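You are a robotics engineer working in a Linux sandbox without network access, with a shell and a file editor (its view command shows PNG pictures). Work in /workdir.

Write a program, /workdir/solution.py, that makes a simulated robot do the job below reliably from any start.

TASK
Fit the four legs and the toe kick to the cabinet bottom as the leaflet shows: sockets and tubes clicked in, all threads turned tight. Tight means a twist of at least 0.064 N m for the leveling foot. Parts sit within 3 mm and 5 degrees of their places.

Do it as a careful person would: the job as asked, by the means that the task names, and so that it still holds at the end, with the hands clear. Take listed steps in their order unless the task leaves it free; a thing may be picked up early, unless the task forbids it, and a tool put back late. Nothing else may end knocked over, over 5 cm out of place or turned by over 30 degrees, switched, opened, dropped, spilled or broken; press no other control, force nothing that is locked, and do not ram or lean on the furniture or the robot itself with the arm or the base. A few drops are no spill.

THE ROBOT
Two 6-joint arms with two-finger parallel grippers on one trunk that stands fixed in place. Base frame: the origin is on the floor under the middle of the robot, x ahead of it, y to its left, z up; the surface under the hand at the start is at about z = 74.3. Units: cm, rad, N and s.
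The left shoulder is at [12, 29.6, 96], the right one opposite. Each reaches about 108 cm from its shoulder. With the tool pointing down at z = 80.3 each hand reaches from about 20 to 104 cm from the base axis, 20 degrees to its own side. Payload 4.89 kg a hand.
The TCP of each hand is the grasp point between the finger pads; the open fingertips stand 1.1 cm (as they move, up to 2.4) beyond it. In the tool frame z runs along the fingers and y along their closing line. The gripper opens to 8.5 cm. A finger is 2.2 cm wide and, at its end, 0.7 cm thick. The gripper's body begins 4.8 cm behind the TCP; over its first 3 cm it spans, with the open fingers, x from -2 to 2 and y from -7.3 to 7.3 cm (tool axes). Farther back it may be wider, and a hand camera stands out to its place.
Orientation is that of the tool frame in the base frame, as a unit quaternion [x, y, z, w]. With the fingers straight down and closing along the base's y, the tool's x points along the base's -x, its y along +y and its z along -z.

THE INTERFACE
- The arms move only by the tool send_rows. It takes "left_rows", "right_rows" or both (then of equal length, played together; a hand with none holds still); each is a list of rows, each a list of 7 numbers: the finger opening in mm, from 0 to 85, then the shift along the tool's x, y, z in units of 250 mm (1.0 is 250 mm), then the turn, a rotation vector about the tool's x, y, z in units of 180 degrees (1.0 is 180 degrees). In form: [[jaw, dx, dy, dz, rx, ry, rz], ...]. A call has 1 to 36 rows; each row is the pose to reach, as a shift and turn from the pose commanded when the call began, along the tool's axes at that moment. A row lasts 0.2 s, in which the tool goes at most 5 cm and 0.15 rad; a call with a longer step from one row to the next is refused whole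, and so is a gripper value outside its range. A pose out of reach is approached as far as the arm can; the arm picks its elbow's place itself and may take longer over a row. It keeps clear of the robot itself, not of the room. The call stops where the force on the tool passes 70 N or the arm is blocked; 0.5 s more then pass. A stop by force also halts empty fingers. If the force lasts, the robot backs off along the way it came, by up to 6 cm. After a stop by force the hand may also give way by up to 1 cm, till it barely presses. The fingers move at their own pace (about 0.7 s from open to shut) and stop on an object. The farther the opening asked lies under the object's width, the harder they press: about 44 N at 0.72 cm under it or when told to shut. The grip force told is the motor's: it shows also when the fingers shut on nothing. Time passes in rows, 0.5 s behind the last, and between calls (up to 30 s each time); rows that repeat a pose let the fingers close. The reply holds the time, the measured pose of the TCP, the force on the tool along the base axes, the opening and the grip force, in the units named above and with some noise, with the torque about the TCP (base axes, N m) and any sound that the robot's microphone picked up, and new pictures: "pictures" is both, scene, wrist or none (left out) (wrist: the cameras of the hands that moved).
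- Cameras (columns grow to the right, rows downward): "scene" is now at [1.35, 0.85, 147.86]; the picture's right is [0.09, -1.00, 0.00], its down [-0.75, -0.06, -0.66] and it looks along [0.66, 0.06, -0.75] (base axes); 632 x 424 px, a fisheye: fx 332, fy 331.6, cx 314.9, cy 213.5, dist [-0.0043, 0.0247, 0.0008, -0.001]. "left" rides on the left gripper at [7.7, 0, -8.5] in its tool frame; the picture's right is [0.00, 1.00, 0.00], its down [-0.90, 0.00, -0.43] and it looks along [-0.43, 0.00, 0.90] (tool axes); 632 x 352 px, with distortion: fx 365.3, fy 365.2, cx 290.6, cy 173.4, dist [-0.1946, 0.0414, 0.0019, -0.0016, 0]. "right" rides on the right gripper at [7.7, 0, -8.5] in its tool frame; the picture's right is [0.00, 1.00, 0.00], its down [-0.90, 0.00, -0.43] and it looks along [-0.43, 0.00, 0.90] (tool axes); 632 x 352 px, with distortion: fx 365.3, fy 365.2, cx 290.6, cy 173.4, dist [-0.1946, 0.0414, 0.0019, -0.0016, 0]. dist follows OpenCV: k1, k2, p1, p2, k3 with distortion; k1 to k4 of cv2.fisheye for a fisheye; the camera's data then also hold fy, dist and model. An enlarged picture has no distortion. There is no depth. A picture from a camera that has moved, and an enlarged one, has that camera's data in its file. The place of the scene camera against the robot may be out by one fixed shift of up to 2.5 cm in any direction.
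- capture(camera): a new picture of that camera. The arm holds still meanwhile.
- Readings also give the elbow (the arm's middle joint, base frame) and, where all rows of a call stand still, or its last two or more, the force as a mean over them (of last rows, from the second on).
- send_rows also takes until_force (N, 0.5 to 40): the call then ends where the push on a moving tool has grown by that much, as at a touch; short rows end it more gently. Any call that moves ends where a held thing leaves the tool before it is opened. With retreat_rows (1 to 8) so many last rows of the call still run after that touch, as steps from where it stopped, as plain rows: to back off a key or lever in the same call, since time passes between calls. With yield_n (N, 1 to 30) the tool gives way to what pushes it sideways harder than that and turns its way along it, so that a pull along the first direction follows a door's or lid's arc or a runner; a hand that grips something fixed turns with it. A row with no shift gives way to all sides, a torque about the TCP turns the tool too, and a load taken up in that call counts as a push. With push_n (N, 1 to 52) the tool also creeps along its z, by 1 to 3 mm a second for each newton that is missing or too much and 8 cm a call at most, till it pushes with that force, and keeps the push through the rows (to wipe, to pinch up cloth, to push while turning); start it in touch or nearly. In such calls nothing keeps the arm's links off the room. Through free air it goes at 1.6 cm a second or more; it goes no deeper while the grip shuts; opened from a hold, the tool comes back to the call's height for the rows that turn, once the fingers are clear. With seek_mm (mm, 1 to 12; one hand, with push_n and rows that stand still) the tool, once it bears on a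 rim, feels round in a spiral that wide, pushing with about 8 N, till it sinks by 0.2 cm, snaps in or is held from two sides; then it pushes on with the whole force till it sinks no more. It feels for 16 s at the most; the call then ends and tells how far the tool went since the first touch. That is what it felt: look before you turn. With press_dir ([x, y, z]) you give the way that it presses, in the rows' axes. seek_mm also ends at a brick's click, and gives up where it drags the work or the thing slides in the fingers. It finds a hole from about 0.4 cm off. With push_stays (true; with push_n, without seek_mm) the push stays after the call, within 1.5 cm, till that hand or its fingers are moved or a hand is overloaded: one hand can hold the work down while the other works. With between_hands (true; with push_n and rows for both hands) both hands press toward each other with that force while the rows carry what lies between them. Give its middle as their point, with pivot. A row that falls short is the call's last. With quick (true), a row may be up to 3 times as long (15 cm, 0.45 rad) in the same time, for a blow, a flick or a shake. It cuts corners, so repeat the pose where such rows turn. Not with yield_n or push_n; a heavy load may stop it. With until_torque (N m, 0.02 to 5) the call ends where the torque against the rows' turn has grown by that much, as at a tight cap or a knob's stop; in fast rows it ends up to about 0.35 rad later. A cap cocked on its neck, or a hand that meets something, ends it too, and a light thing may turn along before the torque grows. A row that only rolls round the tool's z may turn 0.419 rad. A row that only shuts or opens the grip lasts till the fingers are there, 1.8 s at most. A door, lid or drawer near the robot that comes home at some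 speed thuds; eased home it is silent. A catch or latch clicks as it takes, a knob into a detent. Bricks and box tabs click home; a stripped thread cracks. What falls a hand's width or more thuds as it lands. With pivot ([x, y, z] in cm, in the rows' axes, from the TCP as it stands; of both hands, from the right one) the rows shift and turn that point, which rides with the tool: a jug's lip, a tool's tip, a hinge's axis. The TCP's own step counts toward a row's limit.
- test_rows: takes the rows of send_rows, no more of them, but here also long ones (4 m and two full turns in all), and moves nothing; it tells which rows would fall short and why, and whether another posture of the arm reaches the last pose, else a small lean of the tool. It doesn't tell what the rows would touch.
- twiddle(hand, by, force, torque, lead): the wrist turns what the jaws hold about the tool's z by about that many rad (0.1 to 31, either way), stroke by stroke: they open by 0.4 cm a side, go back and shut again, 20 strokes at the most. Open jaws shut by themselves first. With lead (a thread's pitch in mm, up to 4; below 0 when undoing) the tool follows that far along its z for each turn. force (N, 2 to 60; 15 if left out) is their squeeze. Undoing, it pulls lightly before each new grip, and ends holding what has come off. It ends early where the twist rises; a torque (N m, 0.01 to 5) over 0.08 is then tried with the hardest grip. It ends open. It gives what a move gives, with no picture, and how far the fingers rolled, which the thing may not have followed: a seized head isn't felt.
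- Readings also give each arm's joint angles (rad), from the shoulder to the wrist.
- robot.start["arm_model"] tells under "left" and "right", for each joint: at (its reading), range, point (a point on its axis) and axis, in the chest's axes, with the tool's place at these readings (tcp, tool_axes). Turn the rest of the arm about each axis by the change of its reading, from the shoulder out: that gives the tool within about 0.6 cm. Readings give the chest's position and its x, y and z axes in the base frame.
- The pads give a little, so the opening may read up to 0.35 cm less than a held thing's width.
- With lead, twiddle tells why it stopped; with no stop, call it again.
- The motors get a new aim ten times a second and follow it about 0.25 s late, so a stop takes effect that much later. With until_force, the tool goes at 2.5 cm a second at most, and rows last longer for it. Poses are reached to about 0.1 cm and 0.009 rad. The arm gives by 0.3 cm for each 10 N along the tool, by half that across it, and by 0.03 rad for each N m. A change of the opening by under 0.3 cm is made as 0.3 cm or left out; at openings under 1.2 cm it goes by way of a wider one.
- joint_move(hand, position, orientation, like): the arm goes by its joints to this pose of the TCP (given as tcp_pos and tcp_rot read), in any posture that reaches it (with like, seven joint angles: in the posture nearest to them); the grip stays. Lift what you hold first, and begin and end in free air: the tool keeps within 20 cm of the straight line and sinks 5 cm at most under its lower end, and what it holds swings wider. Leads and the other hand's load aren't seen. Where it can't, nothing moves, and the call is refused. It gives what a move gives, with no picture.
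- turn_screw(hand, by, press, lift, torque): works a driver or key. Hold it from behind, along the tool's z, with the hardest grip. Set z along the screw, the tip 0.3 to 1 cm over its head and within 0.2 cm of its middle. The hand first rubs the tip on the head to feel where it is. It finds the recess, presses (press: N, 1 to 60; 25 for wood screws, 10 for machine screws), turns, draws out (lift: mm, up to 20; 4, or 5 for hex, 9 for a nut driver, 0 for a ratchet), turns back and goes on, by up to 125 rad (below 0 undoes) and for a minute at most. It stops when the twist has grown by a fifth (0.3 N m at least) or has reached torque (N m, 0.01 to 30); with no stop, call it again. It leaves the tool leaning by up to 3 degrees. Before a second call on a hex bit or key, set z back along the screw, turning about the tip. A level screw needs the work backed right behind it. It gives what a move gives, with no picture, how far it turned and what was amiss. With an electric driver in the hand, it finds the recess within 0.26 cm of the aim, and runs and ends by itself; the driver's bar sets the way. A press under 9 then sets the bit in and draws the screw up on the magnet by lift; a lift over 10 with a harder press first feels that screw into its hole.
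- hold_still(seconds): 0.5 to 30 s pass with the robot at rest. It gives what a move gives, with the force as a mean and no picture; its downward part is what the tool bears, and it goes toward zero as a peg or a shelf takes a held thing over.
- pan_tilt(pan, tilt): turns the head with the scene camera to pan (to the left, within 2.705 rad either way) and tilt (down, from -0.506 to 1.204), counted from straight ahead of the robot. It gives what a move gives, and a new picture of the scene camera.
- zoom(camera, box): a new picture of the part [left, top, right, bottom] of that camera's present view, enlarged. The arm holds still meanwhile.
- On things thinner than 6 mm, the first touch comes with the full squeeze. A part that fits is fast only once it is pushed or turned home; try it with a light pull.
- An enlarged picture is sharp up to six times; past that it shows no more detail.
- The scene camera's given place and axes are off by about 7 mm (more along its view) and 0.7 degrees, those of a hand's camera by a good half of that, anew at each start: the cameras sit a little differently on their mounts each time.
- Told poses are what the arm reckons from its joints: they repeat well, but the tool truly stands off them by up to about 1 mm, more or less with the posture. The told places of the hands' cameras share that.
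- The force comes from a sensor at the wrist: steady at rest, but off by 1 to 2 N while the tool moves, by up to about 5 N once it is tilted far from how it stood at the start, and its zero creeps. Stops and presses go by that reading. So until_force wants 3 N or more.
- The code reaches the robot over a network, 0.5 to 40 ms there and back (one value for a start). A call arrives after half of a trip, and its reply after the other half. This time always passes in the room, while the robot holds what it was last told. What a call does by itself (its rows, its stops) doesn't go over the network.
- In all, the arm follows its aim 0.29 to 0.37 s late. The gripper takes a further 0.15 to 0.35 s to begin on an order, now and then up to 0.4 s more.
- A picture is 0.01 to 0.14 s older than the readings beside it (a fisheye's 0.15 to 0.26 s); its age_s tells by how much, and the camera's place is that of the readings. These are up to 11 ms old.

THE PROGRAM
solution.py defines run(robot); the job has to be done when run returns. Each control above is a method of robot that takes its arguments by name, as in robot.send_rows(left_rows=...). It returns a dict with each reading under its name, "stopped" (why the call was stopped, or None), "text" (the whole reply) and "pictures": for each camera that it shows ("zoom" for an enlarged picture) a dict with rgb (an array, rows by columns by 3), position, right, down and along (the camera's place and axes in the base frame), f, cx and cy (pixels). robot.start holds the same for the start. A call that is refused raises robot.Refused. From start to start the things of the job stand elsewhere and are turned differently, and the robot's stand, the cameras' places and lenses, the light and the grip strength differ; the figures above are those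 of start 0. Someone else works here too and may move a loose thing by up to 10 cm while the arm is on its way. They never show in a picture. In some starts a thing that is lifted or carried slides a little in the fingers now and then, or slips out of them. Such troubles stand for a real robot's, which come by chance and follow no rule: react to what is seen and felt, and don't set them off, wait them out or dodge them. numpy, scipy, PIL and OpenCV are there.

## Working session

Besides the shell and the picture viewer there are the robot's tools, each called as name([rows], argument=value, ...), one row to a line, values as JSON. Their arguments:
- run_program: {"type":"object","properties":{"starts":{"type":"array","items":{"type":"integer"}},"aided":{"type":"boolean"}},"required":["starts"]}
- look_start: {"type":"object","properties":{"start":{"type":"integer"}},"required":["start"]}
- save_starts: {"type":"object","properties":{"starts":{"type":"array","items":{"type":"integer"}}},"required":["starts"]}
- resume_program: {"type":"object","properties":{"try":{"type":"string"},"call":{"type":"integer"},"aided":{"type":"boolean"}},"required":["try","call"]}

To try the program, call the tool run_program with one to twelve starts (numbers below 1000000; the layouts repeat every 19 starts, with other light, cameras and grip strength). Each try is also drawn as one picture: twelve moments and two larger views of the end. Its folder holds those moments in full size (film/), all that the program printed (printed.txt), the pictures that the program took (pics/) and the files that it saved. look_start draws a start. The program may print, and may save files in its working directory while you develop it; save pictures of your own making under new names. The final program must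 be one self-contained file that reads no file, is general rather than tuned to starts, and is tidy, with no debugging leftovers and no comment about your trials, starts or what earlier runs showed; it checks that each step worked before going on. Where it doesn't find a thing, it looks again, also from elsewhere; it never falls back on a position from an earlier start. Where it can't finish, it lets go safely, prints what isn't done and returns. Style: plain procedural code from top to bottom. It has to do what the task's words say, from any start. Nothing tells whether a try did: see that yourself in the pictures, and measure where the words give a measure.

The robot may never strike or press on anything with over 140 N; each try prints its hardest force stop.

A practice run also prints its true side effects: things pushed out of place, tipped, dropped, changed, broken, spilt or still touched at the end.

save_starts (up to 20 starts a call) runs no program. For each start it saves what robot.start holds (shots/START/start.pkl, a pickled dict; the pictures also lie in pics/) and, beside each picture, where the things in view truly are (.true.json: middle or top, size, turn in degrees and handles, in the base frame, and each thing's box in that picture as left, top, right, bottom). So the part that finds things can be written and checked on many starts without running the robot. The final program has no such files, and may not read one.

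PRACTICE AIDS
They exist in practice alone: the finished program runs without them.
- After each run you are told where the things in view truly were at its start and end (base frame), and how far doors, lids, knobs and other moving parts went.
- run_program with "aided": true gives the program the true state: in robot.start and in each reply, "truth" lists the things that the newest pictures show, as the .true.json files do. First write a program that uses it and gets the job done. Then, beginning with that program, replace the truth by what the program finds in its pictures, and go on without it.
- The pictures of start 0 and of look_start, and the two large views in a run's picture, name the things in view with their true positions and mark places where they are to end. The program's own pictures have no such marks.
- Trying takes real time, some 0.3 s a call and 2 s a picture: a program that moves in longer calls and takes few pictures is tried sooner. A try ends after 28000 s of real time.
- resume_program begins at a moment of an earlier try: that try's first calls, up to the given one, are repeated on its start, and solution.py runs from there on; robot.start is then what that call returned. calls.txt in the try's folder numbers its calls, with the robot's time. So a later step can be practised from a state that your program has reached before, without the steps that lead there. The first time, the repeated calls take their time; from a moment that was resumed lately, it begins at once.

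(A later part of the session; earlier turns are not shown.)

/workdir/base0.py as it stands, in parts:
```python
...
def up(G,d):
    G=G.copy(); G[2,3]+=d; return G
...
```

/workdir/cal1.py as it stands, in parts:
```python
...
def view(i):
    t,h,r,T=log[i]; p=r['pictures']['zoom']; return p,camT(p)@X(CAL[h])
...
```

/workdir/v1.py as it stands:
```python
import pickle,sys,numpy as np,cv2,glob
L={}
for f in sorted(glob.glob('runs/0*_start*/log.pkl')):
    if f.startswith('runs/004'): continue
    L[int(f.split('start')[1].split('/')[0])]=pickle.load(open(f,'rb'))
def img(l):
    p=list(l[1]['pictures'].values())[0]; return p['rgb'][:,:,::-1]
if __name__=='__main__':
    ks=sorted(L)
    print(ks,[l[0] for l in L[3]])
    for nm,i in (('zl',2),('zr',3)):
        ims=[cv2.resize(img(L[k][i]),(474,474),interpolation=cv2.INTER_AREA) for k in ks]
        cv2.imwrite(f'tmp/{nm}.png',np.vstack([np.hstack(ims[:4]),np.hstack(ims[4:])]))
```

```bash
mkdir -p /workdir/src; cd /workdir; cat > src/p1.py <<'E'
"""Fit four legs and the toe kick to the cabinet bottom, in the leaflet's order.

Units are cm, rad and N. A pose is a 4 x 4 matrix in the base frame.
"""
import itertools
import math

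import cv2
import numpy as np
from scipy.optimize import least_squares
from scipy.spatial.transform import Rotation

PI = math.pi
X, Y, Z = np.eye(3)
HANDS = ("left", "right")
SIDE = {"left": 1, "right": -1}


class Failed(Exception):
    """A step did not work."""


# ---------------------------------------------------------------- poses

def turn(axis, angle):
    """Rotation matrix about a unit axis; one for each angle if several are given."""
    return Rotation.from_rotvec(np.multiply.outer(angle, axis)).as_matrix()


def pose(position=(0, 0, 0), rotation=np.eye(3)):
    position, rotation = np.asarray(position, float), np.asarray(rotation, float)
    result = np.zeros(np.broadcast_shapes(position.shape[:-1], rotation.shape[:-2]) + (4, 4))
    result[..., :3, :3], result[..., :3, 3], result[..., 3, 3] = rotation, position, 1
    return result


def inverse(frame):
    return np.linalg.inv(frame)


def apply(frame, points):
    return np.asarray(points, float) @ frame[:3, :3].T + frame[:3, 3]


def shifted(frame, shift):
    return pose(frame[..., :3, 3] + shift, frame[..., :3, :3])


def turned(frame, rotation, point):
    """The frame turned about a point of the base frame."""
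    return pose(point - rotation @ point, rotation) @ frame


def rotation_vector(rotation):
    return Rotation.from_matrix(rotation).as_rotvec()


def yaw_of(frame):
    return math.atan2(frame[1, 0], frame[0, 0])


def wrapped(angle, period=2 * PI):
    return (angle + period / 2) % period - period / 2


def length(vector):
    return np.linalg.norm(vector, axis=-1)


def unit(vector):
    return vector / np.maximum(length(vector), 1e-9)[..., None]


def circle_angles(count):
    return np.arange(count) * 2 * PI / count


def levelling(up):
    """The shortest rotation that brings a direction onto the vertical."""
    axis = np.cross(up, Z)
    return turn(unit(axis) if length(axis) > 1e-6 else Y, math.atan2(length(axis), up[2]))


# ---------------------------------------------------------------- the parts

def cylinder(radius, *levels, at=(0, 0), sides=32):
    return np.array([[at[0] + radius * math.cos(a), at[1] + radius * math.sin(a), z]
                     for z in levels for a in circle_angles(sides)])


def block(xs, ys, zs):
    return np.array(list(itertools.product(xs, ys, zs)), float)


def leaning(degrees):
    return np.array([math.sin(math.radians(degrees)), 0, math.cos(math.radians(degrees))])


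# The panel's frame lies in the middle of its top, with x pointing away from FRONT.
LEGS = [(9.2, -9.8), (9.2, 9.8), (-5.2, -9.8), (-5.2, 9.8)]
FRONT_LEGS = LEGS[2:]
PEGS = list(itertools.product((-1.6, 1.6), repeat=2))
HOLES = np.array([[x + a, y + b, 0] for x, y in LEGS for a, b in PEGS])
HOLDER_HOLES = list(itertools.product((-4.1, 4.1), repeat=2))
PANEL_HEIGHT = 2.1
HOLDER_HEIGHT = 2.5
BOARD_AHEAD = 4.63

# Weights of red, green and blue by which a surface stands out from what lies around it.
DARK, PALE, BLUE, BRIGHT = (-2, 0, 1), (-1.4, 0, 1.8), (-1, 0, 1), (0.5, 0.5, 0)
DIM = (-0.5, -0.5, 0)

# Each shape is a set of convex pieces with its origin at the bottom of its axis.
SHAPE = {
    "socket": [block((-2.7, 2.7), (-2.7, 2.7), (0.9, 1.6)), cylinder(2.0, 1.6, 3.5)]
    + [cylinder(0.37, 0, 0.9, at=peg, sides=8) for peg in PEGS],
    "tube": [cylinder(1.7, 1.8, 8.6), cylinder(1.3, 0, 1.8)],
    "clip": [cylinder(2.15, 0, 1.8), block((-3.4, -2.1), (-0.25, 0.25), (0, 1.5)),
             np.vstack([block((-3.75, -3.4), (-0.8, 0.8), (0, 1.5)), block((-3.75, -3.4), (-0.25, 0.25), [2.3])])],
    "foot": [cylinder(2.53, 2.05, 3.45), cylinder(0.9, 0, 2.05)],
    "board": [block((-0.6, 0.6), (-14, 14), (0, 10))],
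    "panel": [block((-14, 14), (-15, 15), [0])],
    "holder": [block((-6, 6), (-6, 6), [0])],
}
VERTICES = {kind: np.vstack(pieces) for kind, pieces in SHAPE.items()}
MIDDLE = {kind: (points.min(0) + points.max(0)) / 2 * Z for kind, points in VERTICES.items()}
BRACKETS = [block((0.6, 1.6), (y - 1.3, y + 1.3), (2.2, 4.9)) for y in (-9.8, 9.8)]

# Outlines to look for: pieces, their colour, and the direction they must be seen from.
OUTLINES = {
    "socket": [(SHAPE["socket"], DARK, None)],
    "tube": [(SHAPE["tube"], DARK, None)],
    "clip": [(SHAPE["clip"], BLUE, None)],
    "foot": [(SHAPE["foot"], PALE, None), ([cylinder(1.9, 3.45)], DIM, Z), ([cylinder(1.2, 3.45)], BRIGHT, Z)],
    "board": [([block((-0.6, 0.6), (-14, 14), [10])], BRIGHT, Z)],
    "panel": [(SHAPE["panel"], BRIGHT, Z), ([cylinder(0.4, 0, at=hole, sides=12) for hole in HOLES], DIM, Z)],
    "holder": [(SHAPE["holder"], BRIGHT, Z), ([cylinder(1.0, 0, at=hole) for hole in HOLDER_HOLES], DIM, Z)],
}

# The ways a thing can lie: its direction that then points up, and how many headings differ.
RESTS = {
    "socket": [(Z, 6, PI / 2), (-Z, 6, PI / 2), (leaning(110), 16, 2 * PI)],
    "tube": [(X, 24, 2 * PI), (Z, 1, 0), (-Z, 1, 0)],
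    "clip": [(Z, 24, 2 * PI), (leaning(175), 24, 2 * PI)],
    "foot": [(Z, 1, 0), (leaning(25), 12, 2 * PI), (leaning(49), 16, 2 * PI), (X, 16, 2 * PI), (-Z, 1, 0)],
    "panel": [(Z, 24, 2 * PI)],
    "holder": [(Z, 9, PI / 2)],
}
PARTS = ("socket", "tube", "clip", "foot")

# Height of a fitted part's origin over the panel.
SEATED = {"socket": -0.9, "tube": 0.8, "clip": 2.6, "foot": 7.45}


def middle_of(kind, frame):
    return apply(frame, MIDDLE[kind])


def resting(kind, rotation, point, level):
    """The pose of a thing that lies on a level with its middle over a point."""
    position = np.array([point[0], point[1], 0]) - rotation @ MIDDLE[kind]
    position[2] = level - (VERTICES[kind] @ rotation[2]).min()
    return pose(position, rotation)


def fingertip(width):
    """How far the fingertips stand beyond the TCP at an opening."""
    return 1.07 + 0.95 * (math.sqrt(5.715 ** 2 - (width / 2 - 0.49) ** 2) - 4.304)


def finger_pieces(width):
    """Both fingers as convex pieces in the tool frame."""
    tip, half = fingertip(width), width / 2
    finger = [np.vstack([block((-1.1, 1.1), (half, half + 0.7), [tip]),
                         block((-1.1, 1.1), (half, half + 1.3), [tip - 3.8])]),
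              np.vstack([block((-1.4, 1.4), (half, half + 1.4), [tip - 3.8]),
                         block((-2, 2), (half - 1.2, half + 2.9), [tip - 5.8])])]
    return [piece * [1, side, 1] for piece in finger for side in (-1, 1)]


# ---------------------------------------------------------------- what is known

state = {}
E
cat > t1.py <<'E'
import sys,json,glob,pickle
exec(open('src/p1.py').read())
np.set_printoptions(precision=2,suppress=True,linewidth=170)
def undist(p):
    im=p['rgb']
    if p.get('dist') is not None and len(p['dist'])==5:
        K=np.array([[p['f'],0,p['cx']],[0,p['fy'],p['cy']],[0,0,1]]); K2=K.copy(); K2[1,1]=p['f']
        im=cv2.undistort(im,K,np.array(p['dist']),None,K2)
    return dict(p,rgb=im)
def load(f):
    p=json.load(open(f[:-4]+'.json')); p['rgb']=cv2.imread(f)[:,:,::-1].copy(); return undist(p)
CAMT=pose([7.7,0,-8.5],np.array([[0,1,0],[-0.902,0,-0.432],[-0.432,0,0.902]]).T)
if __name__=='__main__':
    CAL=pickle.load(open('tmp/cal2.pkl','rb'))
    out=[]
    for f,w in [('005_start2/pics/005023_left',6.0),('005_start2/pics/005033_left',3.8),('006_start2/pics/006142_left',3.39),('007_start2/pics/007258_right',4.3),('007_start2/pics/007302_right',5.05),('008_start2/pics/008428_right',1.19)]:
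        p=load('runs/'+f+'.png'); c=CAL[f.split('_')[-1]]
        T=CAMT@pose(c[:3],Rotation.from_rotvec(c[3:]).as_matrix())
        im=(255*(p['rgb'][:,:,::-1]/255.)**0.6).astype(np.uint8).copy()
        for pc in finger_pieces(w):
            q=apply(inverse(T),pc); uv=q[:,:2]/q[:,2:]*p['f']+[p['cx'],p['cy']]
            cv2.polylines(im,[cv2.convexHull(uv.astype(np.int32))],True,(0,255,0),1)
        out.append(im)
    cv2.imwrite('tmp/a.png',np.vstack([np.hstack(out[:3]),np.hstack(out[3:])]))
E
python3 t1.py
```

```text
Traceback (most recent call last):
  File "/workdir/t1.py", line 17, in <module>
    p=load('runs/'+f+'.png'); c=CAL[f.split('_')[-1]]
  File "/workdir/t1.py", line 11, in load
    p=json.load(open(f[:-4]+'.json')); p['rgb']=cv2.imread(f)[:,:,::-1].copy(); return undist(p)
                ~~~~^^^^^^^^^^^^^^^^
FileNotFoundError: [Errno 2] No such file or directory: 'runs/005_start2/pics/005023_left.json'
```

View /workdir/tmp/a.png

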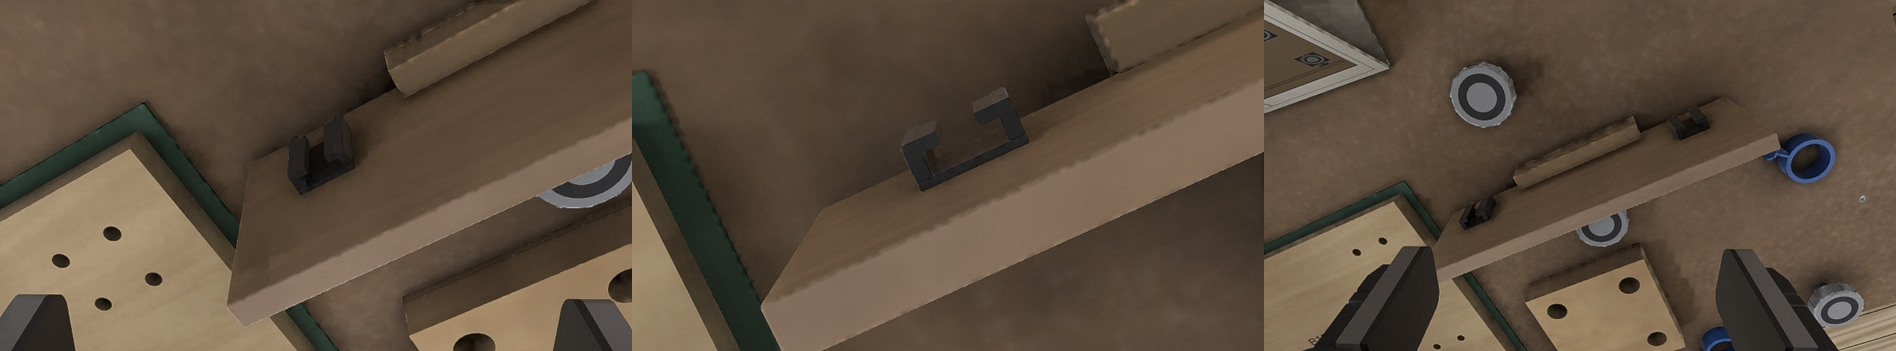

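```bash
cd /workdir; sed -i -E "s#pics/00[5-8]([0-9]{3})_#pics/\1_#g" t1.py; python3 t1.py; cat runs/005_start2/pics/023_left.json
```

```text
{"position": [50.17, 27.88, 98.48], "right": [-0.0012, 1.0, -0.0005], "down": [0.9018, 0.0013, 0.4321], "along": [0.4321, 0.0, -0.9018], "f": 365.3, "cx": 290.6, "cy": 173.4, "fy": 365.2, "dist": [-0.1946, 0.0414, 0.0019, -0.0016, 0], "model": "radial", "age_s": 0.035}
```

View /workdir/tmp/a.png

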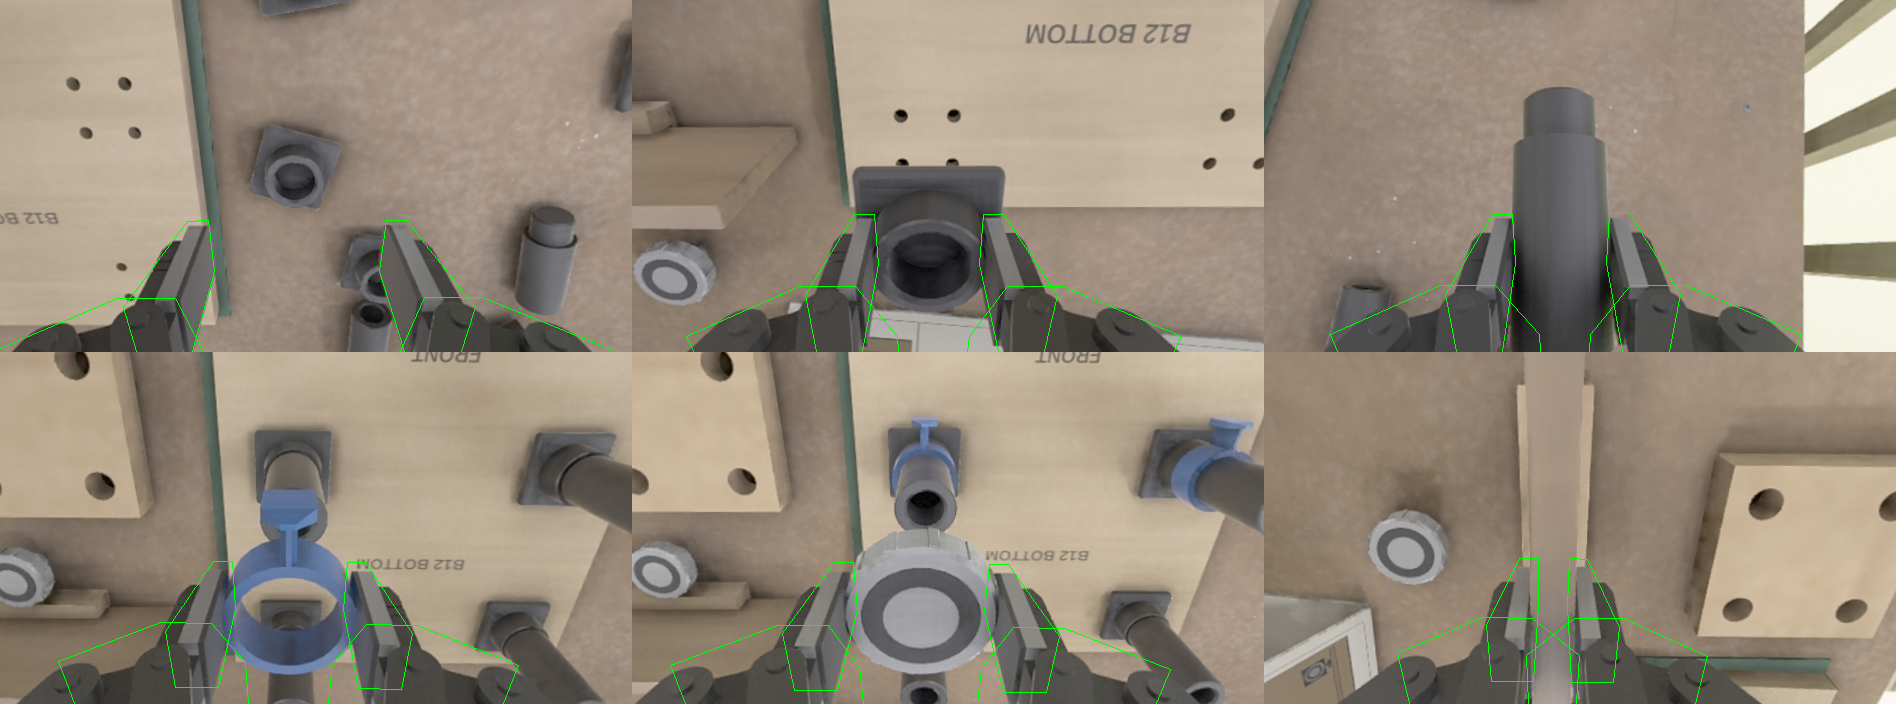

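```bash
cd /workdir; python3 - <<'E'
s=open('src/p1.py').read()
s=s.replace("block((-2, 2), (half - 1.2, half + 2.9), [tip - 5.8])","block((-1.8, 1.8), (half + 0.3, half + 3.0), [tip - 5.8])")
s=s.replace("block((-1.1, 1.1), (half, half + 1.3), [tip - 3.8])]),","block((-1.1, 1.1), (half, half + 1.3), (tip - 1.8, tip - 3.8))]),")
s=s.replace('''"socket": [(SHAPE["socket"], DARK, None)],''','''"socket": [(SHAPE["socket"], DARK, None), ([cylinder(1.5, 3.5)], DIM, Z)],''')
open('src/p1.py','w').write(s)
E
cat > src/p2.py <<'E'


# ---------------------------------------------------------------- pictures

def camera_pose(view):
    return pose(view["position"], np.array([view["right"], view["down"], view["along"]]).T)


def make_picture(view, camera, mount=np.eye(4)):
    """An undistorted picture with its corrected camera pose; mount corrects the told one."""
    rgb = cv2.GaussianBlur(view["rgb"].astype(np.float32), (0, 0), 0.7)
    told = camera_pose(view)
    return {"camera": camera, "rgb": rgb, "told": told, "pose": told @ mount, "f": view["f"],
            "centre": np.array([view["cx"], view["cy"]]), "light": float(np.median(rgb[..., 1])),
            "hidden": np.zeros(rgb.shape[:2], bool)}


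def project(picture, points):
    local = apply(inverse(picture["pose"]), points)
    return local[..., :2] / np.maximum(local[..., 2:], 0.5) * picture["f"] + picture["centre"]


def depth_of(picture, points):
    return (points - picture["pose"][:3, 3]) @ picture["pose"][:3, 2]


def on_level(picture, pixels, level):
    """Where the rays through pixels meet a horizontal plane."""
    flat = (np.asarray(pixels, float) - picture["centre"]) / picture["f"]
    rays = flat @ picture["pose"][:3, :2].T + picture["pose"][:3, 2]
    eye = picture["pose"][:3, 3]
    return eye + rays * ((level - eye[2]) / np.minimum(rays[..., 2:], -1e-3))


def sample(image, pixels, outside=0):
    pixels = np.atleast_2d(pixels).astype(np.float32)
    grid = pixels.reshape(len(pixels), -1, 2)
    values = cv2.remap(image.astype(np.float32), grid, None, cv2.INTER_LINEAR, borderValue=outside)
    return values.reshape(pixels.shape[:-1])


def drawn(outlines, shape):
    mask = np.zeros(shape, np.uint8)
    for pixels in outlines:
        cv2.fillConvexPoly(mask, cv2.convexHull(np.round(pixels * 8).astype(np.int32)), 1, shift=3)
    return mask


def silhouette(picture, pieces, frame):
    return drawn([project(picture, apply(frame, piece)) for piece in pieces], picture["hidden"].shape)


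def round_kernel(radius):
    size = 2 * int(max(round(radius), 1)) + 1
    return cv2.getStructuringElement(cv2.MORPH_ELLIPSE, (size, size))


def hide(picture, pieces, frame, margin=0.15):
    """The same picture with a known thing in the foreground masked."""
    scale = picture["f"] / max(depth_of(picture, frame[:3, 3]), 8)
    mask = cv2.dilate(silhouette(picture, pieces, frame), round_kernel(margin * scale))
    return dict(picture, hidden=picture["hidden"] | (mask > 0))


def colour_masks(picture):
    """Grey, blue and light wooden areas, told apart from the prevailing wood colour."""
    if "masks" not in picture:
        red, green, blue = np.moveaxis(np.log(cv2.GaussianBlur(picture["rgb"], (0, 0), 1.0) + 6), 2, 0)
        free = ~picture["hidden"]
        cold, verdant = blue - red, green - (red + blue) / 2
        cold, verdant = cold - np.percentile(cold[free], 35), verdant - np.median(verdant[free])
        wood = (cold < 0.14) & free
        light = np.exp(green - np.percentile(green[wood], 30))
        picture["masks"] = {"grey": (cold > 0.15) & (cold < 0.65) & (verdant < 0.1), "blue": (cold > 0.6) & (verdant < 0.15),
                            "wood": wood, "light": light, "cold": cold, "verdant": verdant}
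    return picture["masks"]


# ---------------------------------------------------------------- fitting outlines

def outline_samples(picture, pieces, frame):
    """Points on the visible outline of convex pieces, their pixels and outward directions."""
    points, steps = [], []
    for piece in pieces:
        corners = apply(frame, piece)
        order = cv2.convexHull(project(picture, corners).astype(np.float32), returnPoints=False).ravel()
        ring = corners[np.append(order, order[0])]
        run = np.append(0, np.cumsum(length(np.diff(ring, axis=0))))
        spacing = max(0.2, run[-1] / 160)
        marks = np.arange(spacing / 2, run[-1], spacing)
        edge = np.searchsorted(run, marks) - 1
        step = unit(ring[edge + 1] - ring[edge])
        points.append(ring[edge] + step * (marks - run[edge])[:, None])
        steps.append(step)
    points, steps = np.vstack(points), np.vstack(steps)
    pixels = project(picture, points)
    outward = unit(project(picture, points + 0.05 * steps) - pixels)[:, ::-1] * [1, -1]
    own = silhouette(picture, pieces, frame)
    keep = (depth_of(picture, points) > 4) & (sample(own, pixels + 2 * outward) < 0.5)
    for side in (-4, 0, 4):
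        keep &= sample(picture["hidden"], pixels + side * outward, outside=1) < 0.01
    return points[keep], pixels[keep], outward[keep]


def edge_matches(picture, outline, frame, search):
    """For each outline point, the plane through the camera and the edge found near it."""
    pieces, colour, facing = outline
    eye = picture["pose"][:3, 3]
    if facing is not None and unit(eye - apply(frame, pieces[0].mean(0))) @ frame[:3, :3] @ facing < 0.25:
        return None
    points, pixels, outward = outline_samples(picture, pieces, frame)
    if len(points) < 3:
        return None
    scale = picture["f"] / depth_of(picture, points)
    reach = np.maximum(search * scale, 3)[:, None]
    offsets = np.arange(-int(reach.max()) - 2, int(reach.max()) + 3)
    probes = pixels[:, None] + offsets[:, None] * outward[:, None]
    profile = sample(picture["rgb"] @ np.float32(colour), probes, outside=np.nan) / picture["light"]
    profile[sample(picture["hidden"], probes) > 0] = np.nan
    fall = np.nan_to_num(profile[:, :-2] - profile[:, 2:]).clip(0)
    offsets = offsets[1:-1]
    best = (fall * np.exp(-0.7 * (offsets / reach) ** 2) * (abs(offsets) <= reach)).argmax(1).clip(1, len(offsets) - 2)
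    before, peak, after = (fall[np.arange(len(points)), best + k] for k in (-1, 0, 1))
    offset = offsets[best] + (0.5 * (after - before) / np.maximum(2 * peak - before - after, 1e-3)).clip(-1, 1)
    tangent = ((pixels + offset[:, None] * outward - picture["centre"]) * outward).sum(1) / picture["f"]
    normals = unit(np.c_[outward, -tangent]) @ picture["pose"][:3, :3].T
    gaps = ((eye - points) * normals).sum(1)
    trust = ((peak - 0.02) / 0.06).clip(0, 1) * (peak / np.percentile(peak + 1e-3, 60)).clip(0, 1)
    return np.c_[points, normals, gaps, trust, (peak > 0.04) & (abs(offset) < np.maximum(0.07 * scale, 1))]


def fit(outlines, frame, pictures, spread, pivot, search=0.6, axes=np.eye(3)):
    """Move a pose till its outlines lie on edges; also gives the share of points that do.

    spread holds how far the pose may be off: three shifts and three turns about the axes.
    """
    stiffness = np.diag(1 / np.square(spread))
    moved = np.zeros(6)
    while True:
        matches = [edge_matches(picture, outline, frame, search) for picture in pictures for outline in outlines]
        matches = [match for match in matches if match is not None]
        if sum(map(len, matches)) < 15:
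            return frame, 0.0
        points, normals, gaps, trust, hits = np.split(np.vstack(matches), [3, 6, 7, 8], axis=1)
        if search < 0.1:
            return frame, float(hits.mean())
        gaps, trust, step = gaps.ravel(), trust.ravel(), np.zeros(6)
        slopes = np.hstack([normals @ axes, np.cross(points - pivot, normals) @ axes])
        for softness in (0.5, 0.3, 0.2):
            weights = trust / (1 + ((gaps - slopes @ step) / (softness * search)) ** 2) / 0.06 ** 2
            step = np.linalg.solve(slopes.T * weights @ slopes + stiffness, slopes.T @ (weights * gaps) - stiffness @ moved)
        frame = shifted(turned(frame, Rotation.from_rotvec(axes @ step[3:]).as_matrix(), pivot), axes @ step[:3])
        pivot, moved, search = pivot + axes @ step[:3], moved + step, search * 0.72


def fit_lying(kind, frame, pictures, search=0.6):
    """Refine a thing that lies on something; a second picture lets it lean."""
    lean = 0.3 if kind == "foot" else 0.12 if len(pictures) > 1 else 0.03
    spread = [1, 1, 0.5 if len(pictures) > 1 else 0.1, lean, lean, 0.5]
    return fit(OUTLINES[kind], frame, pictures, spread, middle_of(kind, frame), search)


# ---------------------------------------------------------------- finding things

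def guesses(picture, kind, evidence, point, level, stray):
    """For each way a thing can lie, the poses near a point whose shape covers the evidence best.

    The evidence is 1 where a pixel has the thing's colour, -1 where not and 0 where it is hidden.
    """
    size = length(VERTICES[kind] - MIDDLE[kind]).max()
    scale = picture["f"] / depth_of(picture, point)
    inner, step = 26, size * scale / 18
    outer = inner + int(stray * scale / step) + 1
    pixel = project(picture, point)
    grid = np.stack(np.meshgrid(*[np.arange(-outer, outer + 1)] * 2), -1)
    patch = sample(evidence, pixel + grid * step)
    found = []
    for up, count, period in RESTS[kind]:
        scored = []
        for heading in np.arange(count) * period / count:
            frame = resting(kind, turn(Z, heading) @ levelling(up), point, level)
            middle = middle_of(kind, frame)
            shape = drawn([(project(picture, apply(frame, piece)) - project(picture, middle)) / step + inner
                           for piece in SHAPE[kind]], (2 * inner + 1,) * 2).astype(np.float32)
            rim = cv2.dilate(shape, round_kernel(2)) - shape
            scores = cv2.matchTemplate(patch, 0.6 * shape / shape.sum() - 0.4 * rim / rim.sum(), cv2.TM_CCORR)
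            _, score, _, corner = cv2.minMaxLoc(scores)
            place = on_level(picture, pixel + (np.array(corner) + inner - outer) * step, middle[2])
            scored.append((score, kind, shifted(frame, place - middle)))
        found += sorted(scored, key=lambda guess: -guess[0])[:3]
    return found


def filled(mask, largest):
    """The mask with its holes closed, up to an area."""
    mask = mask.astype(np.uint8)
    for contour in cv2.findContours(mask, cv2.RETR_LIST, cv2.CHAIN_APPROX_SIMPLE)[0]:
        if cv2.contourArea(contour) < largest:
            cv2.drawContours(mask, [contour], 0, 1, -1)
    return mask > 0


def cover(picture, kind, frame, evidence):
    """How well a silhouette agrees with the evidence, and the share of it that is in sight."""
    shape = silhouette(picture, SHAPE[kind], frame)
    scale = picture["f"] / depth_of(picture, middle_of(kind, frame))
    rim = cv2.dilate(shape, round_kernel(0.5 * scale)) > cv2.dilate(shape, round_kernel(0.1 * scale))
    inside, around = evidence[shape > 0], evidence[rim]
    if not inside.any() or not around.any():
        return -1.0, 0.0
    framed = (sample(np.ones_like(shape), project(picture, apply(frame, VERTICES[kind]))) > 0).mean()
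    return 0.7 * inside[inside != 0].mean() - 0.3 * around[around != 0].mean(), framed * (inside != 0).mean()


def find_parts(picture, region, level_at):
    """All loose parts that a picture shows within a region of its pixels."""
    masks = colour_masks(picture)
    rows, columns = np.indices(region.shape)
    ground = on_level(picture, np.stack([columns, rows], -1), state["table"] + 1.7)
    scales = picture["f"] / depth_of(picture, ground)
    found = []
    for colour in ("blue", "grey"):
        mask = filled(masks[colour] & ~picture["hidden"], 14 * np.median(scales) ** 2)
        evidence = np.where(picture["hidden"], 0, 2 * mask - 1).astype(np.float32)
        untried = mask & region
        for _ in range(30):
            thickness = cv2.distanceTransform(np.pad(untried, 1).astype(np.uint8), cv2.DIST_L2, 3)[1:-1, 1:-1] / scales
            seed = np.unravel_index(thickness.argmax(), thickness.shape)
            if thickness[seed] < 0.75:
                break
            core = length(ground - ground[seed]) < thickness[seed] + 0.5
            pale = np.percentile(masks["light"][core & mask], 85)
            kinds = ["clip"] if colour == "blue" else ["foot"] * int(pale > 0.9) + ["socket", "tube"] * int(pale < 1.2)
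            part = best_part(picture, kinds, evidence, seed[::-1], level_at)
            untried &= ~core
            if part:
                part["pale"] = pale
                found.append(part)
                taken = cv2.dilate(silhouette(picture, SHAPE[part["kind"]], part["pose"]), round_kernel(0.1 * scales[seed])) > 0
                untried &= ~taken
                evidence[taken] = 0
    return found


def best_part(picture, kinds, evidence, pixel, level_at):
    """The part, if any, that explains the coloured area around a pixel."""
    candidates = []
    for level in level_at(on_level(picture, pixel, state["table"] + 3)):
        point = on_level(picture, pixel, level + 1.7)
        for kind in kinds:
            candidates += guesses(picture, kind, evidence, point, level, 3.5 if kind == "tube" else 2)
    best = None
    for rough, kind, frame in sorted(candidates, key=lambda guess: -guess[0])[:7]:
        if rough < 0.25:
            break
        frame, edges = fit_lying(kind, frame, [picture])
        covered, seen = cover(picture, kind, frame, evidence)
        score = (edges + covered) / 2
        if seen > 0.45 and score > 0.4 and (best is None or score > best["score"]):
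            best = {"kind": kind, "pose": frame, "score": score, "seen": seen, "edges": edges, "covered": covered}
    return best
E
cat > t2.py <<'E'
import sys,time
exec(open('t1.py').read().split("if __name__")[0])
exec(open('src/p2.py').read())
from v1 import L
def gam(p): return (255*(p['rgb'][:,:,::-1].clip(0,255)/255.)**0.7).astype(np.uint8).copy()
def pic(k,i,mount=np.eye(4)):
    l=L[k][i]; cam=list(l[1]['pictures'])[0]; p=make_picture(undist(l[1]['pictures'][cam]),cam if cam!='zoom' else 'scene',mount)
    if cam!='zoom':
        p=hide(p,finger_pieces(8.5),p['pose']@inverse(CAMT),0.25)
    return p
if __name__=='__main__':
    out=[]
    for k,i in [(4,12),(4,8),(10,8),(14,13),(3,13),(7,13),(14,2),(4,3),(10,3)]:
        p=pic(k,i); m=colour_masks(p); im=gam(p)
        im[m['grey']]=im[m['grey']]//2+np.uint8([0,0,127]); im[m['blue']]=(255,255,0); im[p['hidden']]//=4
        out.append(im if im.shape[0]==352 else im[130:482])
    cv2.imwrite('tmp/a.png',np.vstack([np.hstack(out[i:i+3]) for i in (0,3,6)]))
E
python3 t2.py
```

```text
(no output)
```

View /workdir/tmp/a.png

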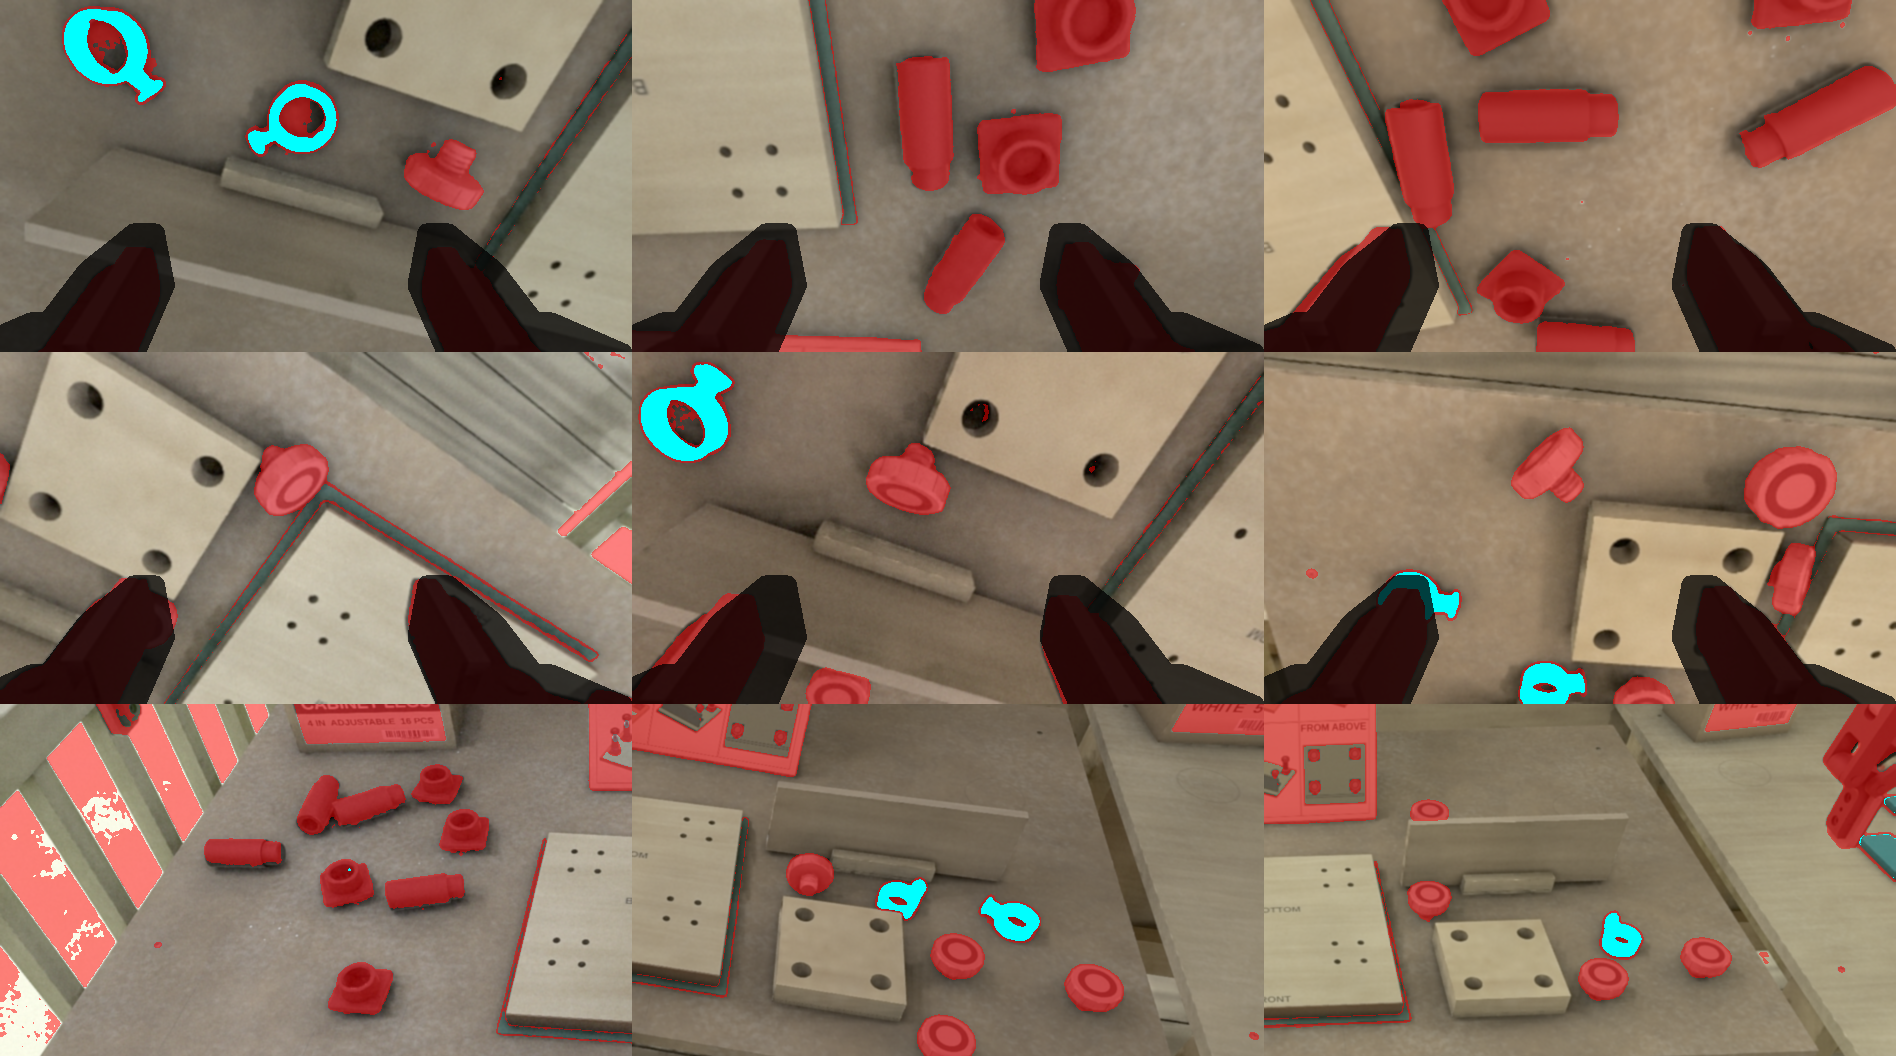

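```bash
cd /workdir; cat >> src/p2.py <<'E'


def flat_guesses(picture, kind, level, around, radius, cell=0.3):
    """Poses, best first, at which the picture shows the bright top of a panel, holder or board."""
    top = OUTLINES[kind][0][0][0]
    half_x, half_y = np.round(top.max(0)[:2] / cell).astype(int)
    count = int(radius / cell) + max(half_x, half_y)
    grid = np.stack([*np.meshgrid(*[np.arange(-count, count + 1) * cell] * 2), np.zeros((2 * count + 1,) * 2)], -1)
    near = length(grid) < radius
    brightness = np.where(picture["hidden"], np.nan, np.log(picture["rgb"] @ np.float32(BRIGHT) + 6))
    found = []
    for heading in np.arange(0, PI, 0.05):
        frame = pose([around[0], around[1], level], turn(Z, heading))
        plan = sample(brightness, project(picture, apply(frame, grid)), outside=np.nan)
        score = 0
        for axis, half, span in ((1, half_x, half_y), (0, half_y, half_x)):
            rise = np.nan_to_num(np.roll(plan, -1, axis) - np.roll(plan, 1, axis))
            across, along = ((1, 3), (1, 2 * span + 1)) if axis else ((3, 1), (2 * span + 1, 1))
            for side in (-1, 1):
                edge = (-side * rise / (0.08 if kind == "board" else 0.25)).clip(-1, 1)
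                edge = cv2.dilate(edge, np.ones(across)) if half > 5 else edge
                score = score + np.roll(cv2.blur(edge, along), -side * half, axis) * span / (2 * half_x + 2 * half_y)
        score = np.where(near, score, 0)
        for _ in range(3):
            peak = np.unravel_index(score.argmax(), score.shape)
            found.append((score[peak], frame @ pose(grid[peak] - top[0, 2] * Z)))
            score[length(grid - grid[peak]) < 4] = 0
    distinct = []
    for _, frame in sorted(found, key=lambda guess: -guess[0]):
        if all(length(frame[:3, 3] - other[:3, 3]) > 4 for other in distinct):
            distinct.append(frame)
    return distinct[:4]


def fit_flat(kind, frame, pictures, search=0.6, rise=0.01):
    return fit(OUTLINES[kind], frame, pictures, [2, 2, rise, 1e-3, 1e-3, 0.1], frame[:3, 3], search)


def find_flat(picture, kind, level, around, radius):
    """The panel or the holder, whose holes tell it from other things; None if it is not seen."""
    best, best_share = None, 0.45
    for guess in flat_guesses(picture, kind, level, around, radius):
        for half_turns in (0, 1):
            frame, _ = fit_flat(kind, guess @ pose(rotation=turn(Z, half_turns * PI)), [picture], 0.9, 2.0)
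            share = min(fit([outline], frame, [picture], [1] * 6, frame[:3, 3], 0.09)[1] for outline in OUTLINES[kind])
            if share > best_share:
                best, best_share = frame, share
    return best


def hole_spots(picture, panel):
    """Pixels of the middles of small dark spots."""
    radius = 0.4 * picture["f"] / depth_of(picture, panel[:3, 3])
    red = picture["rgb"][..., 0]
    shade = red / np.maximum(cv2.GaussianBlur(cv2.morphologyEx(red, cv2.MORPH_CLOSE, round_kernel(2.5 * radius)), (0, 0), 3), 1)
    count, labels, boxes, _ = cv2.connectedComponentsWithStats((shade < 0.72).astype(np.uint8))
    spots = []
    for label in range(1, count):
        _, _, width, height, area = boxes[label]
        if 0.25 < area / (PI * radius ** 2) < 3 and area > 0.55 * width * height:
            rows, columns = np.nonzero(cv2.dilate((labels == label).astype(np.uint8), np.ones((3, 3))))
            if not picture["hidden"][rows, columns].any() and 0 < rows.min() and rows.max() < len(red) - 1:
                spots.append(np.average([columns, rows], 1, ((0.9 - shade[rows, columns]) / 0.35).clip(1e-3, 1)))
    return np.reshape(spots, (-1, 2))


def matched_holes(picture, panel):
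    """The panel's holes that a picture shows, and their pixels."""
    spots = hole_spots(picture, panel)
    gaps = on_level(picture, spots, panel[2, 3])[:, None] - apply(panel, HOLES)
    shifts = gaps[length(gaps) < 7]
    if len(shifts) == 0:
        return HOLES[:0], spots[:0]
    shift = max(shifts, key=lambda shift: (1 - length(gaps - shift).min(0) / 1.2).clip(0).sum())
    spot, hole = np.nonzero(length(gaps - shift) < 0.9)
    return HOLES[hole], spots[spot]


def calibrate(pictures, panel, panel_spread, mount_spread):
    """A camera's true mount and the panel's pose, from the holes in several pictures."""
    matches = [matched_holes(picture, panel) for picture in pictures]
    if min(len(holes) for holes, _ in matches) < 6:
        raise Failed("too few of the panel's holes are in sight")

    def unpack(values):
        mount = pose(values[:3], Rotation.from_rotvec(values[3:6]).as_matrix())
        return mount, shifted(panel, values[6:9]) @ pose(rotation=turn(Z, values[9]))

    def misses(values):
        mount, frame = unpack(values)
        return np.concatenate([(project(dict(picture, pose=picture["told"] @ mount), apply(frame, holes)) - spots).ravel()
                               for picture, (holes, spots) in zip(pictures, matches)])

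    spread = np.concatenate([mount_spread, panel_spread])
    values = np.zeros(10)
    for loss in ("linear", "soft_l1"):
        values = least_squares(lambda values: np.append(misses(values) / 0.4, values / spread), values, loss=loss).x
    if np.median(abs(misses(values))) > 0.6:
        raise Failed("the panel's holes don't agree between the pictures")
    return unpack(values)
E
cat > t3.py <<'E'
exec(open('t2.py').read().split("if __name__=='__main__':\n    out")[0])
CAL={}
for k in sorted(L):
    P=[t for l in L[k] for t in l[1]['truth'] if 'panel' in t['name']][0]['centre']
    p=pic(k,2); t0=time.time()
    ps=pic(k,1)
    F=find_flat(ps,'panel',76.1,[70,5],30); t1=time.time()
    print(k,'scene',F[:3,3]-[P[0],P[1],76.1],'%.3f %.1fs'%(yaw_of(F),t1-t0))
    F[2,3]=76.1; F=fit_flat('panel',F,[ps],0.9)[0]
    for h,ii in (('left',(4,5,6)),('right',(9,10,11))):
        m,G=calibrate([pic(k,i) for i in ii],F,[5,5,2,0.1],[0.4]*3+[0.012]*3)
        print('   ',h,(G[:3,3]-[P[0],P[1],76.1]).round(2),'%.4f'%yaw_of(G),m[:3,3],rotation_vector(m[:3,:3])*100)
        m,G=calibrate([pic(k,i) for i in ii],F,[5,5,0.01,0.1],[0.4]*3+[0.012]*3)
        CAL[k,h]=m; CAL[k,'P']=G
    m,G=calibrate([ps],G,[0.01,0.01,0.01,1e-4],[2]*3+[0.015]*3); CAL[k,'scene']=m
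    print('    scene',m[:3,3],rotation_vector(m[:3,:3])*100)
pickle.dump(CAL,open('tmp/CAL.pkl','wb'))
E
python3 t3.py
```

```text
3 scene [-1.03  0.72  0.15] 0.001 1.0s
    left [0.13 0.01 0.16] 0.0002 [ 0.08  0.53 -0.24] [-0.09  0.47  0.34]
    right [ 0.07  0.06 -0.1 ] -0.0075 [0.63 0.06 0.99] [-0.1   0.47  0.16]
    scene [ 0.24 -0.52  0.71] [0.05 0.7  0.72]
4 scene [-0.84  0.16  2.07] 0.001 1.0s
    left [0.03 0.01 0.06] -0.0040 [0.03 0.02 0.31] [-0.1  -0.49 -0.41]
    right [-0.    0.04 -0.01] -0.0005 [ 0.01 -0.23  0.18] [-0.22  0.12  0.  ]
    scene [ 0.31 -0.16  1.91] [-0.95 -0.02  0.14]
6 scene [1.84 0.38 1.31] -0.012 1.0s
    left [0.05 0.09 0.11] -0.0003 [-0.02 -0.07  0.77] [ 0.1  -0.38  0.09]
    right [-0.05 -0.07 -0.06] -0.0033 [-0.13  0.25 -0.52] [-0.69  0.23  0.91]
    scene [ 0.39  1.95 -0.45] [-0.28  0.08 -1.02]
7 scene [ 0.01  2.73 -0.31] 0.002 1.0s
    left [-0.07  0.01 -0.07] 0.0003 [ 0.06 -0.16  0.67] [ 0.44  0.32 -0.93]
    right [ 0.06  0.02 -0.06] -0.0132 [0.04 0.28 0.61] [ 0.17 -0.37  1.87]
    scene [ 1.36 -0.01 -0.19] [0.16 1.18 1.  ]
9 scene [-0.12 -1.05  0.5 ] -0.008 1.0s
    left [-0.03 -0.07  0.12] -0.0147 [-0.07  0.37  0.18] [ 0.18 -0.34  1.24]
    right [-0.03  0.07 -0.07] -0.0027 [ 0.1  -0.08  0.51] [-0.37  0.25 -0.02]
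    scene [-0.98 -0.32  0.4 ] [-0.41 -0.05 -0.55]
10 scene [ 1.99 -0.45  0.26] -0.002 1.0s
    left [0.03 0.05 0.04] 0.0003 [0.23 0.48 0.77] [-0.46  0.07 -0.05]
    right [ 0.04 -0.04 -0.03] 0.0038 [0.24 0.17 0.04] [ 0.31  0.19 -0.91]
    scene [ 0.39  1.15 -1.31] [-0.38 -0.61 -0.34]
14 scene [ 1.53 -0.76  0.92] 0.010 1.0s
    left [0.06 0.06 0.08] -0.0055 [-0.09  0.04  1.1 ] [-0.35 -0.14  0.16]
    right [-0.05 -0.04 -0.05] 0.0054 [ 0.21  0.27 -0.26] [-0.65  0.5  -0.88]
    scene [-1.32  1.95 -0.44] [0.24 0.48 0.26]
15 scene [ 2.11 -0.98  1.44] 0.005 1.0s
    left [-0.04 -0.06 -0.12] -0.0014 [ 0.02 -0.11 -0.63] [ 0.45 -0.04 -0.33]
    right [-0.08 -0.09 -0.05] 0.0048 [-0.39 -0.24  0.43] [ 0.09 -0.2  -0.04]
    scene [ 0.04  1.92 -0.38] [-0.57 -1.1   0.61]
```

```bash
cd /workdir; cat > dev.py <<'E'
NAMES={'leg socket':'socket','leg tube':'tube','toe kick clip':'clip','leveling foot':'foot','toe kick board':'board','cabinet bottom panel':'panel'}
def true_centre(kind,F):
    v=VERTICES[kind]; return apply(F,(v.min(0)+v.max(0))/2)
def tilt_of(F): return math.degrees(math.acos(np.clip(F[2,2],-1,1)))
def draw(im,p,kind,F,col=(0,255,0),txt=None):
    for pieces,_,facing in OUTLINES[kind]:
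        if facing is not None and unit(p['pose'][:3,3]-F[:3,3])@F[:3,:3]@facing<0.25: continue
        pts,px,n=outline_samples(p,pieces,F)
        for u in px: cv2.circle(im,tuple(np.round(u*8).astype(int)),4,col,-1,cv2.LINE_AA,3)
    if txt:
        u=project(p,F[:3,3]); cv2.putText(im,txt,(int(u[0])-20,int(u[1])),0,0.45,(0,255,255),1)
def gam(p): return (255*(p['rgb'][:,:,::-1].clip(0,255)/255.)**0.7).astype(np.uint8).copy()
E
cat > t4.py <<'E'
exec(open('t2.py').read().split("if __name__=='__main__':\n    out")[0]); exec(open('dev.py').read())
CAL=pickle.load(open('tmp/CAL.pkl','rb')); state['table']=74.0
E=[];out={}
for k in sorted(L):
    G=CAL[k,'P']
    def level_at(pt):
        q=apply(inverse(G),pt); lv=[74.0]
        if abs(q[0])<14 and abs(q[1])<15: lv=[76.1]
        if abs(q[0]+8)<6 and abs(q[1]+27.5)<6: lv=[74.0,75.0]
        return lv
    allT=[t for l in L[k] for t in l[1]['truth']]
    for i in range(2,15):
        cam=list(L[k][i][1]['pictures'])[0]; cam='scene' if cam=='zoom' else cam
        p=pic(k,i,CAL[k,cam]); t0=time.time()
        g=apply(inverse(G),on_level(p,np.stack(np.indices(p['hidden'].shape)[::-1],-1),75.7))
        region=(g[...,0]>-26)&(g[...,0]<40)&(abs(g[...,1])<60)
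        found=find_parts(p,region,level_at); dt=time.time()-t0
        im=gam(p); bad=False
        for f in found:
            c=true_centre(f['kind'],f['pose']); T=[t for t in allT if NAMES[t['name']]==f['kind']]
            t=min(T,key=lambda t:length(c-t['centre'])); d=c-t['centre']
            F=f['pose']; dy=0
            if f['kind']=='tube': dy=wrapped(math.degrees(math.atan2(-F[1,2],-F[0,2]))-t['yaw'],360)
            if f['kind']=='socket': dy=wrapped(math.degrees(yaw_of(F))-t['yaw'],90)
            if f['kind']=='clip': dy=wrapped(math.degrees(yaw_of(F))+180-(t['yaw']-90),360)
            dtilt=tilt_of(F)-t['tilt']
            ok=length(d)<0.5 and abs(dy)<6 and abs(dtilt)<10
            draw(im,p,f['kind'],F,(0,255,0) if ok else (0,0,255),'%.2f'%f['score'])
            if ok: E.append((f['kind'],cam=='scene',*d,dy,dtilt,f['score'],f['pale'],f['seen']))
            else: bad=True; print(k,i,f['kind'],c,d,'dy %.0f dt %.0f'%(dy,dtilt),'e %.2f c %.2f seen %.2f pale %.2f'%(f['edges'],f['covered'],f['seen'],f['pale']))
        for t in L[k][i][1]['truth']:
            kind=NAMES[t['name']]
            if kind in PARTS and not any(f['kind']==kind and length(true_centre(kind,f['pose'])-t['centre'])<2 for f in found):
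                u=project(p,np.array(t['centre']))
                if 25<u[0]<607 and 25<u[1]<p['hidden'].shape[0]-25 and sample(cv2.dilate(p['hidden'].astype(np.uint8),round_kernel(15)),u)[0]==0: print(k,i,'missed',kind,t['centre']); bad=True
        cv2.imwrite(f'tmp/d_{k}_{i}.png',im)
for kind in PARTS:
    for sc in (0,1):
        a=np.array([e[2:] for e in E if e[0]==kind and e[1]==sc]); print(kind,sc,len(a),'mean',a.mean(0),'sd',a.std(0)[:5],'min',a.min(0)[5:7],'maxpale %.2f'%a[:,6].max())
E
time python3 t4.py
```

```text
Traceback (most recent call last):
  File "/workdir/t4.py", line 20, in <module>
    c=true_centre(f['kind'],f['pose']); T=[t for t in allT if NAMES[t['name']]==f['kind']]
                                                              ~~~~~^^^^^^^^^^^
KeyError: 'cabinet leg carton'

real	0m3.449s
user	0m3.407s
sys	0m0.196s
```

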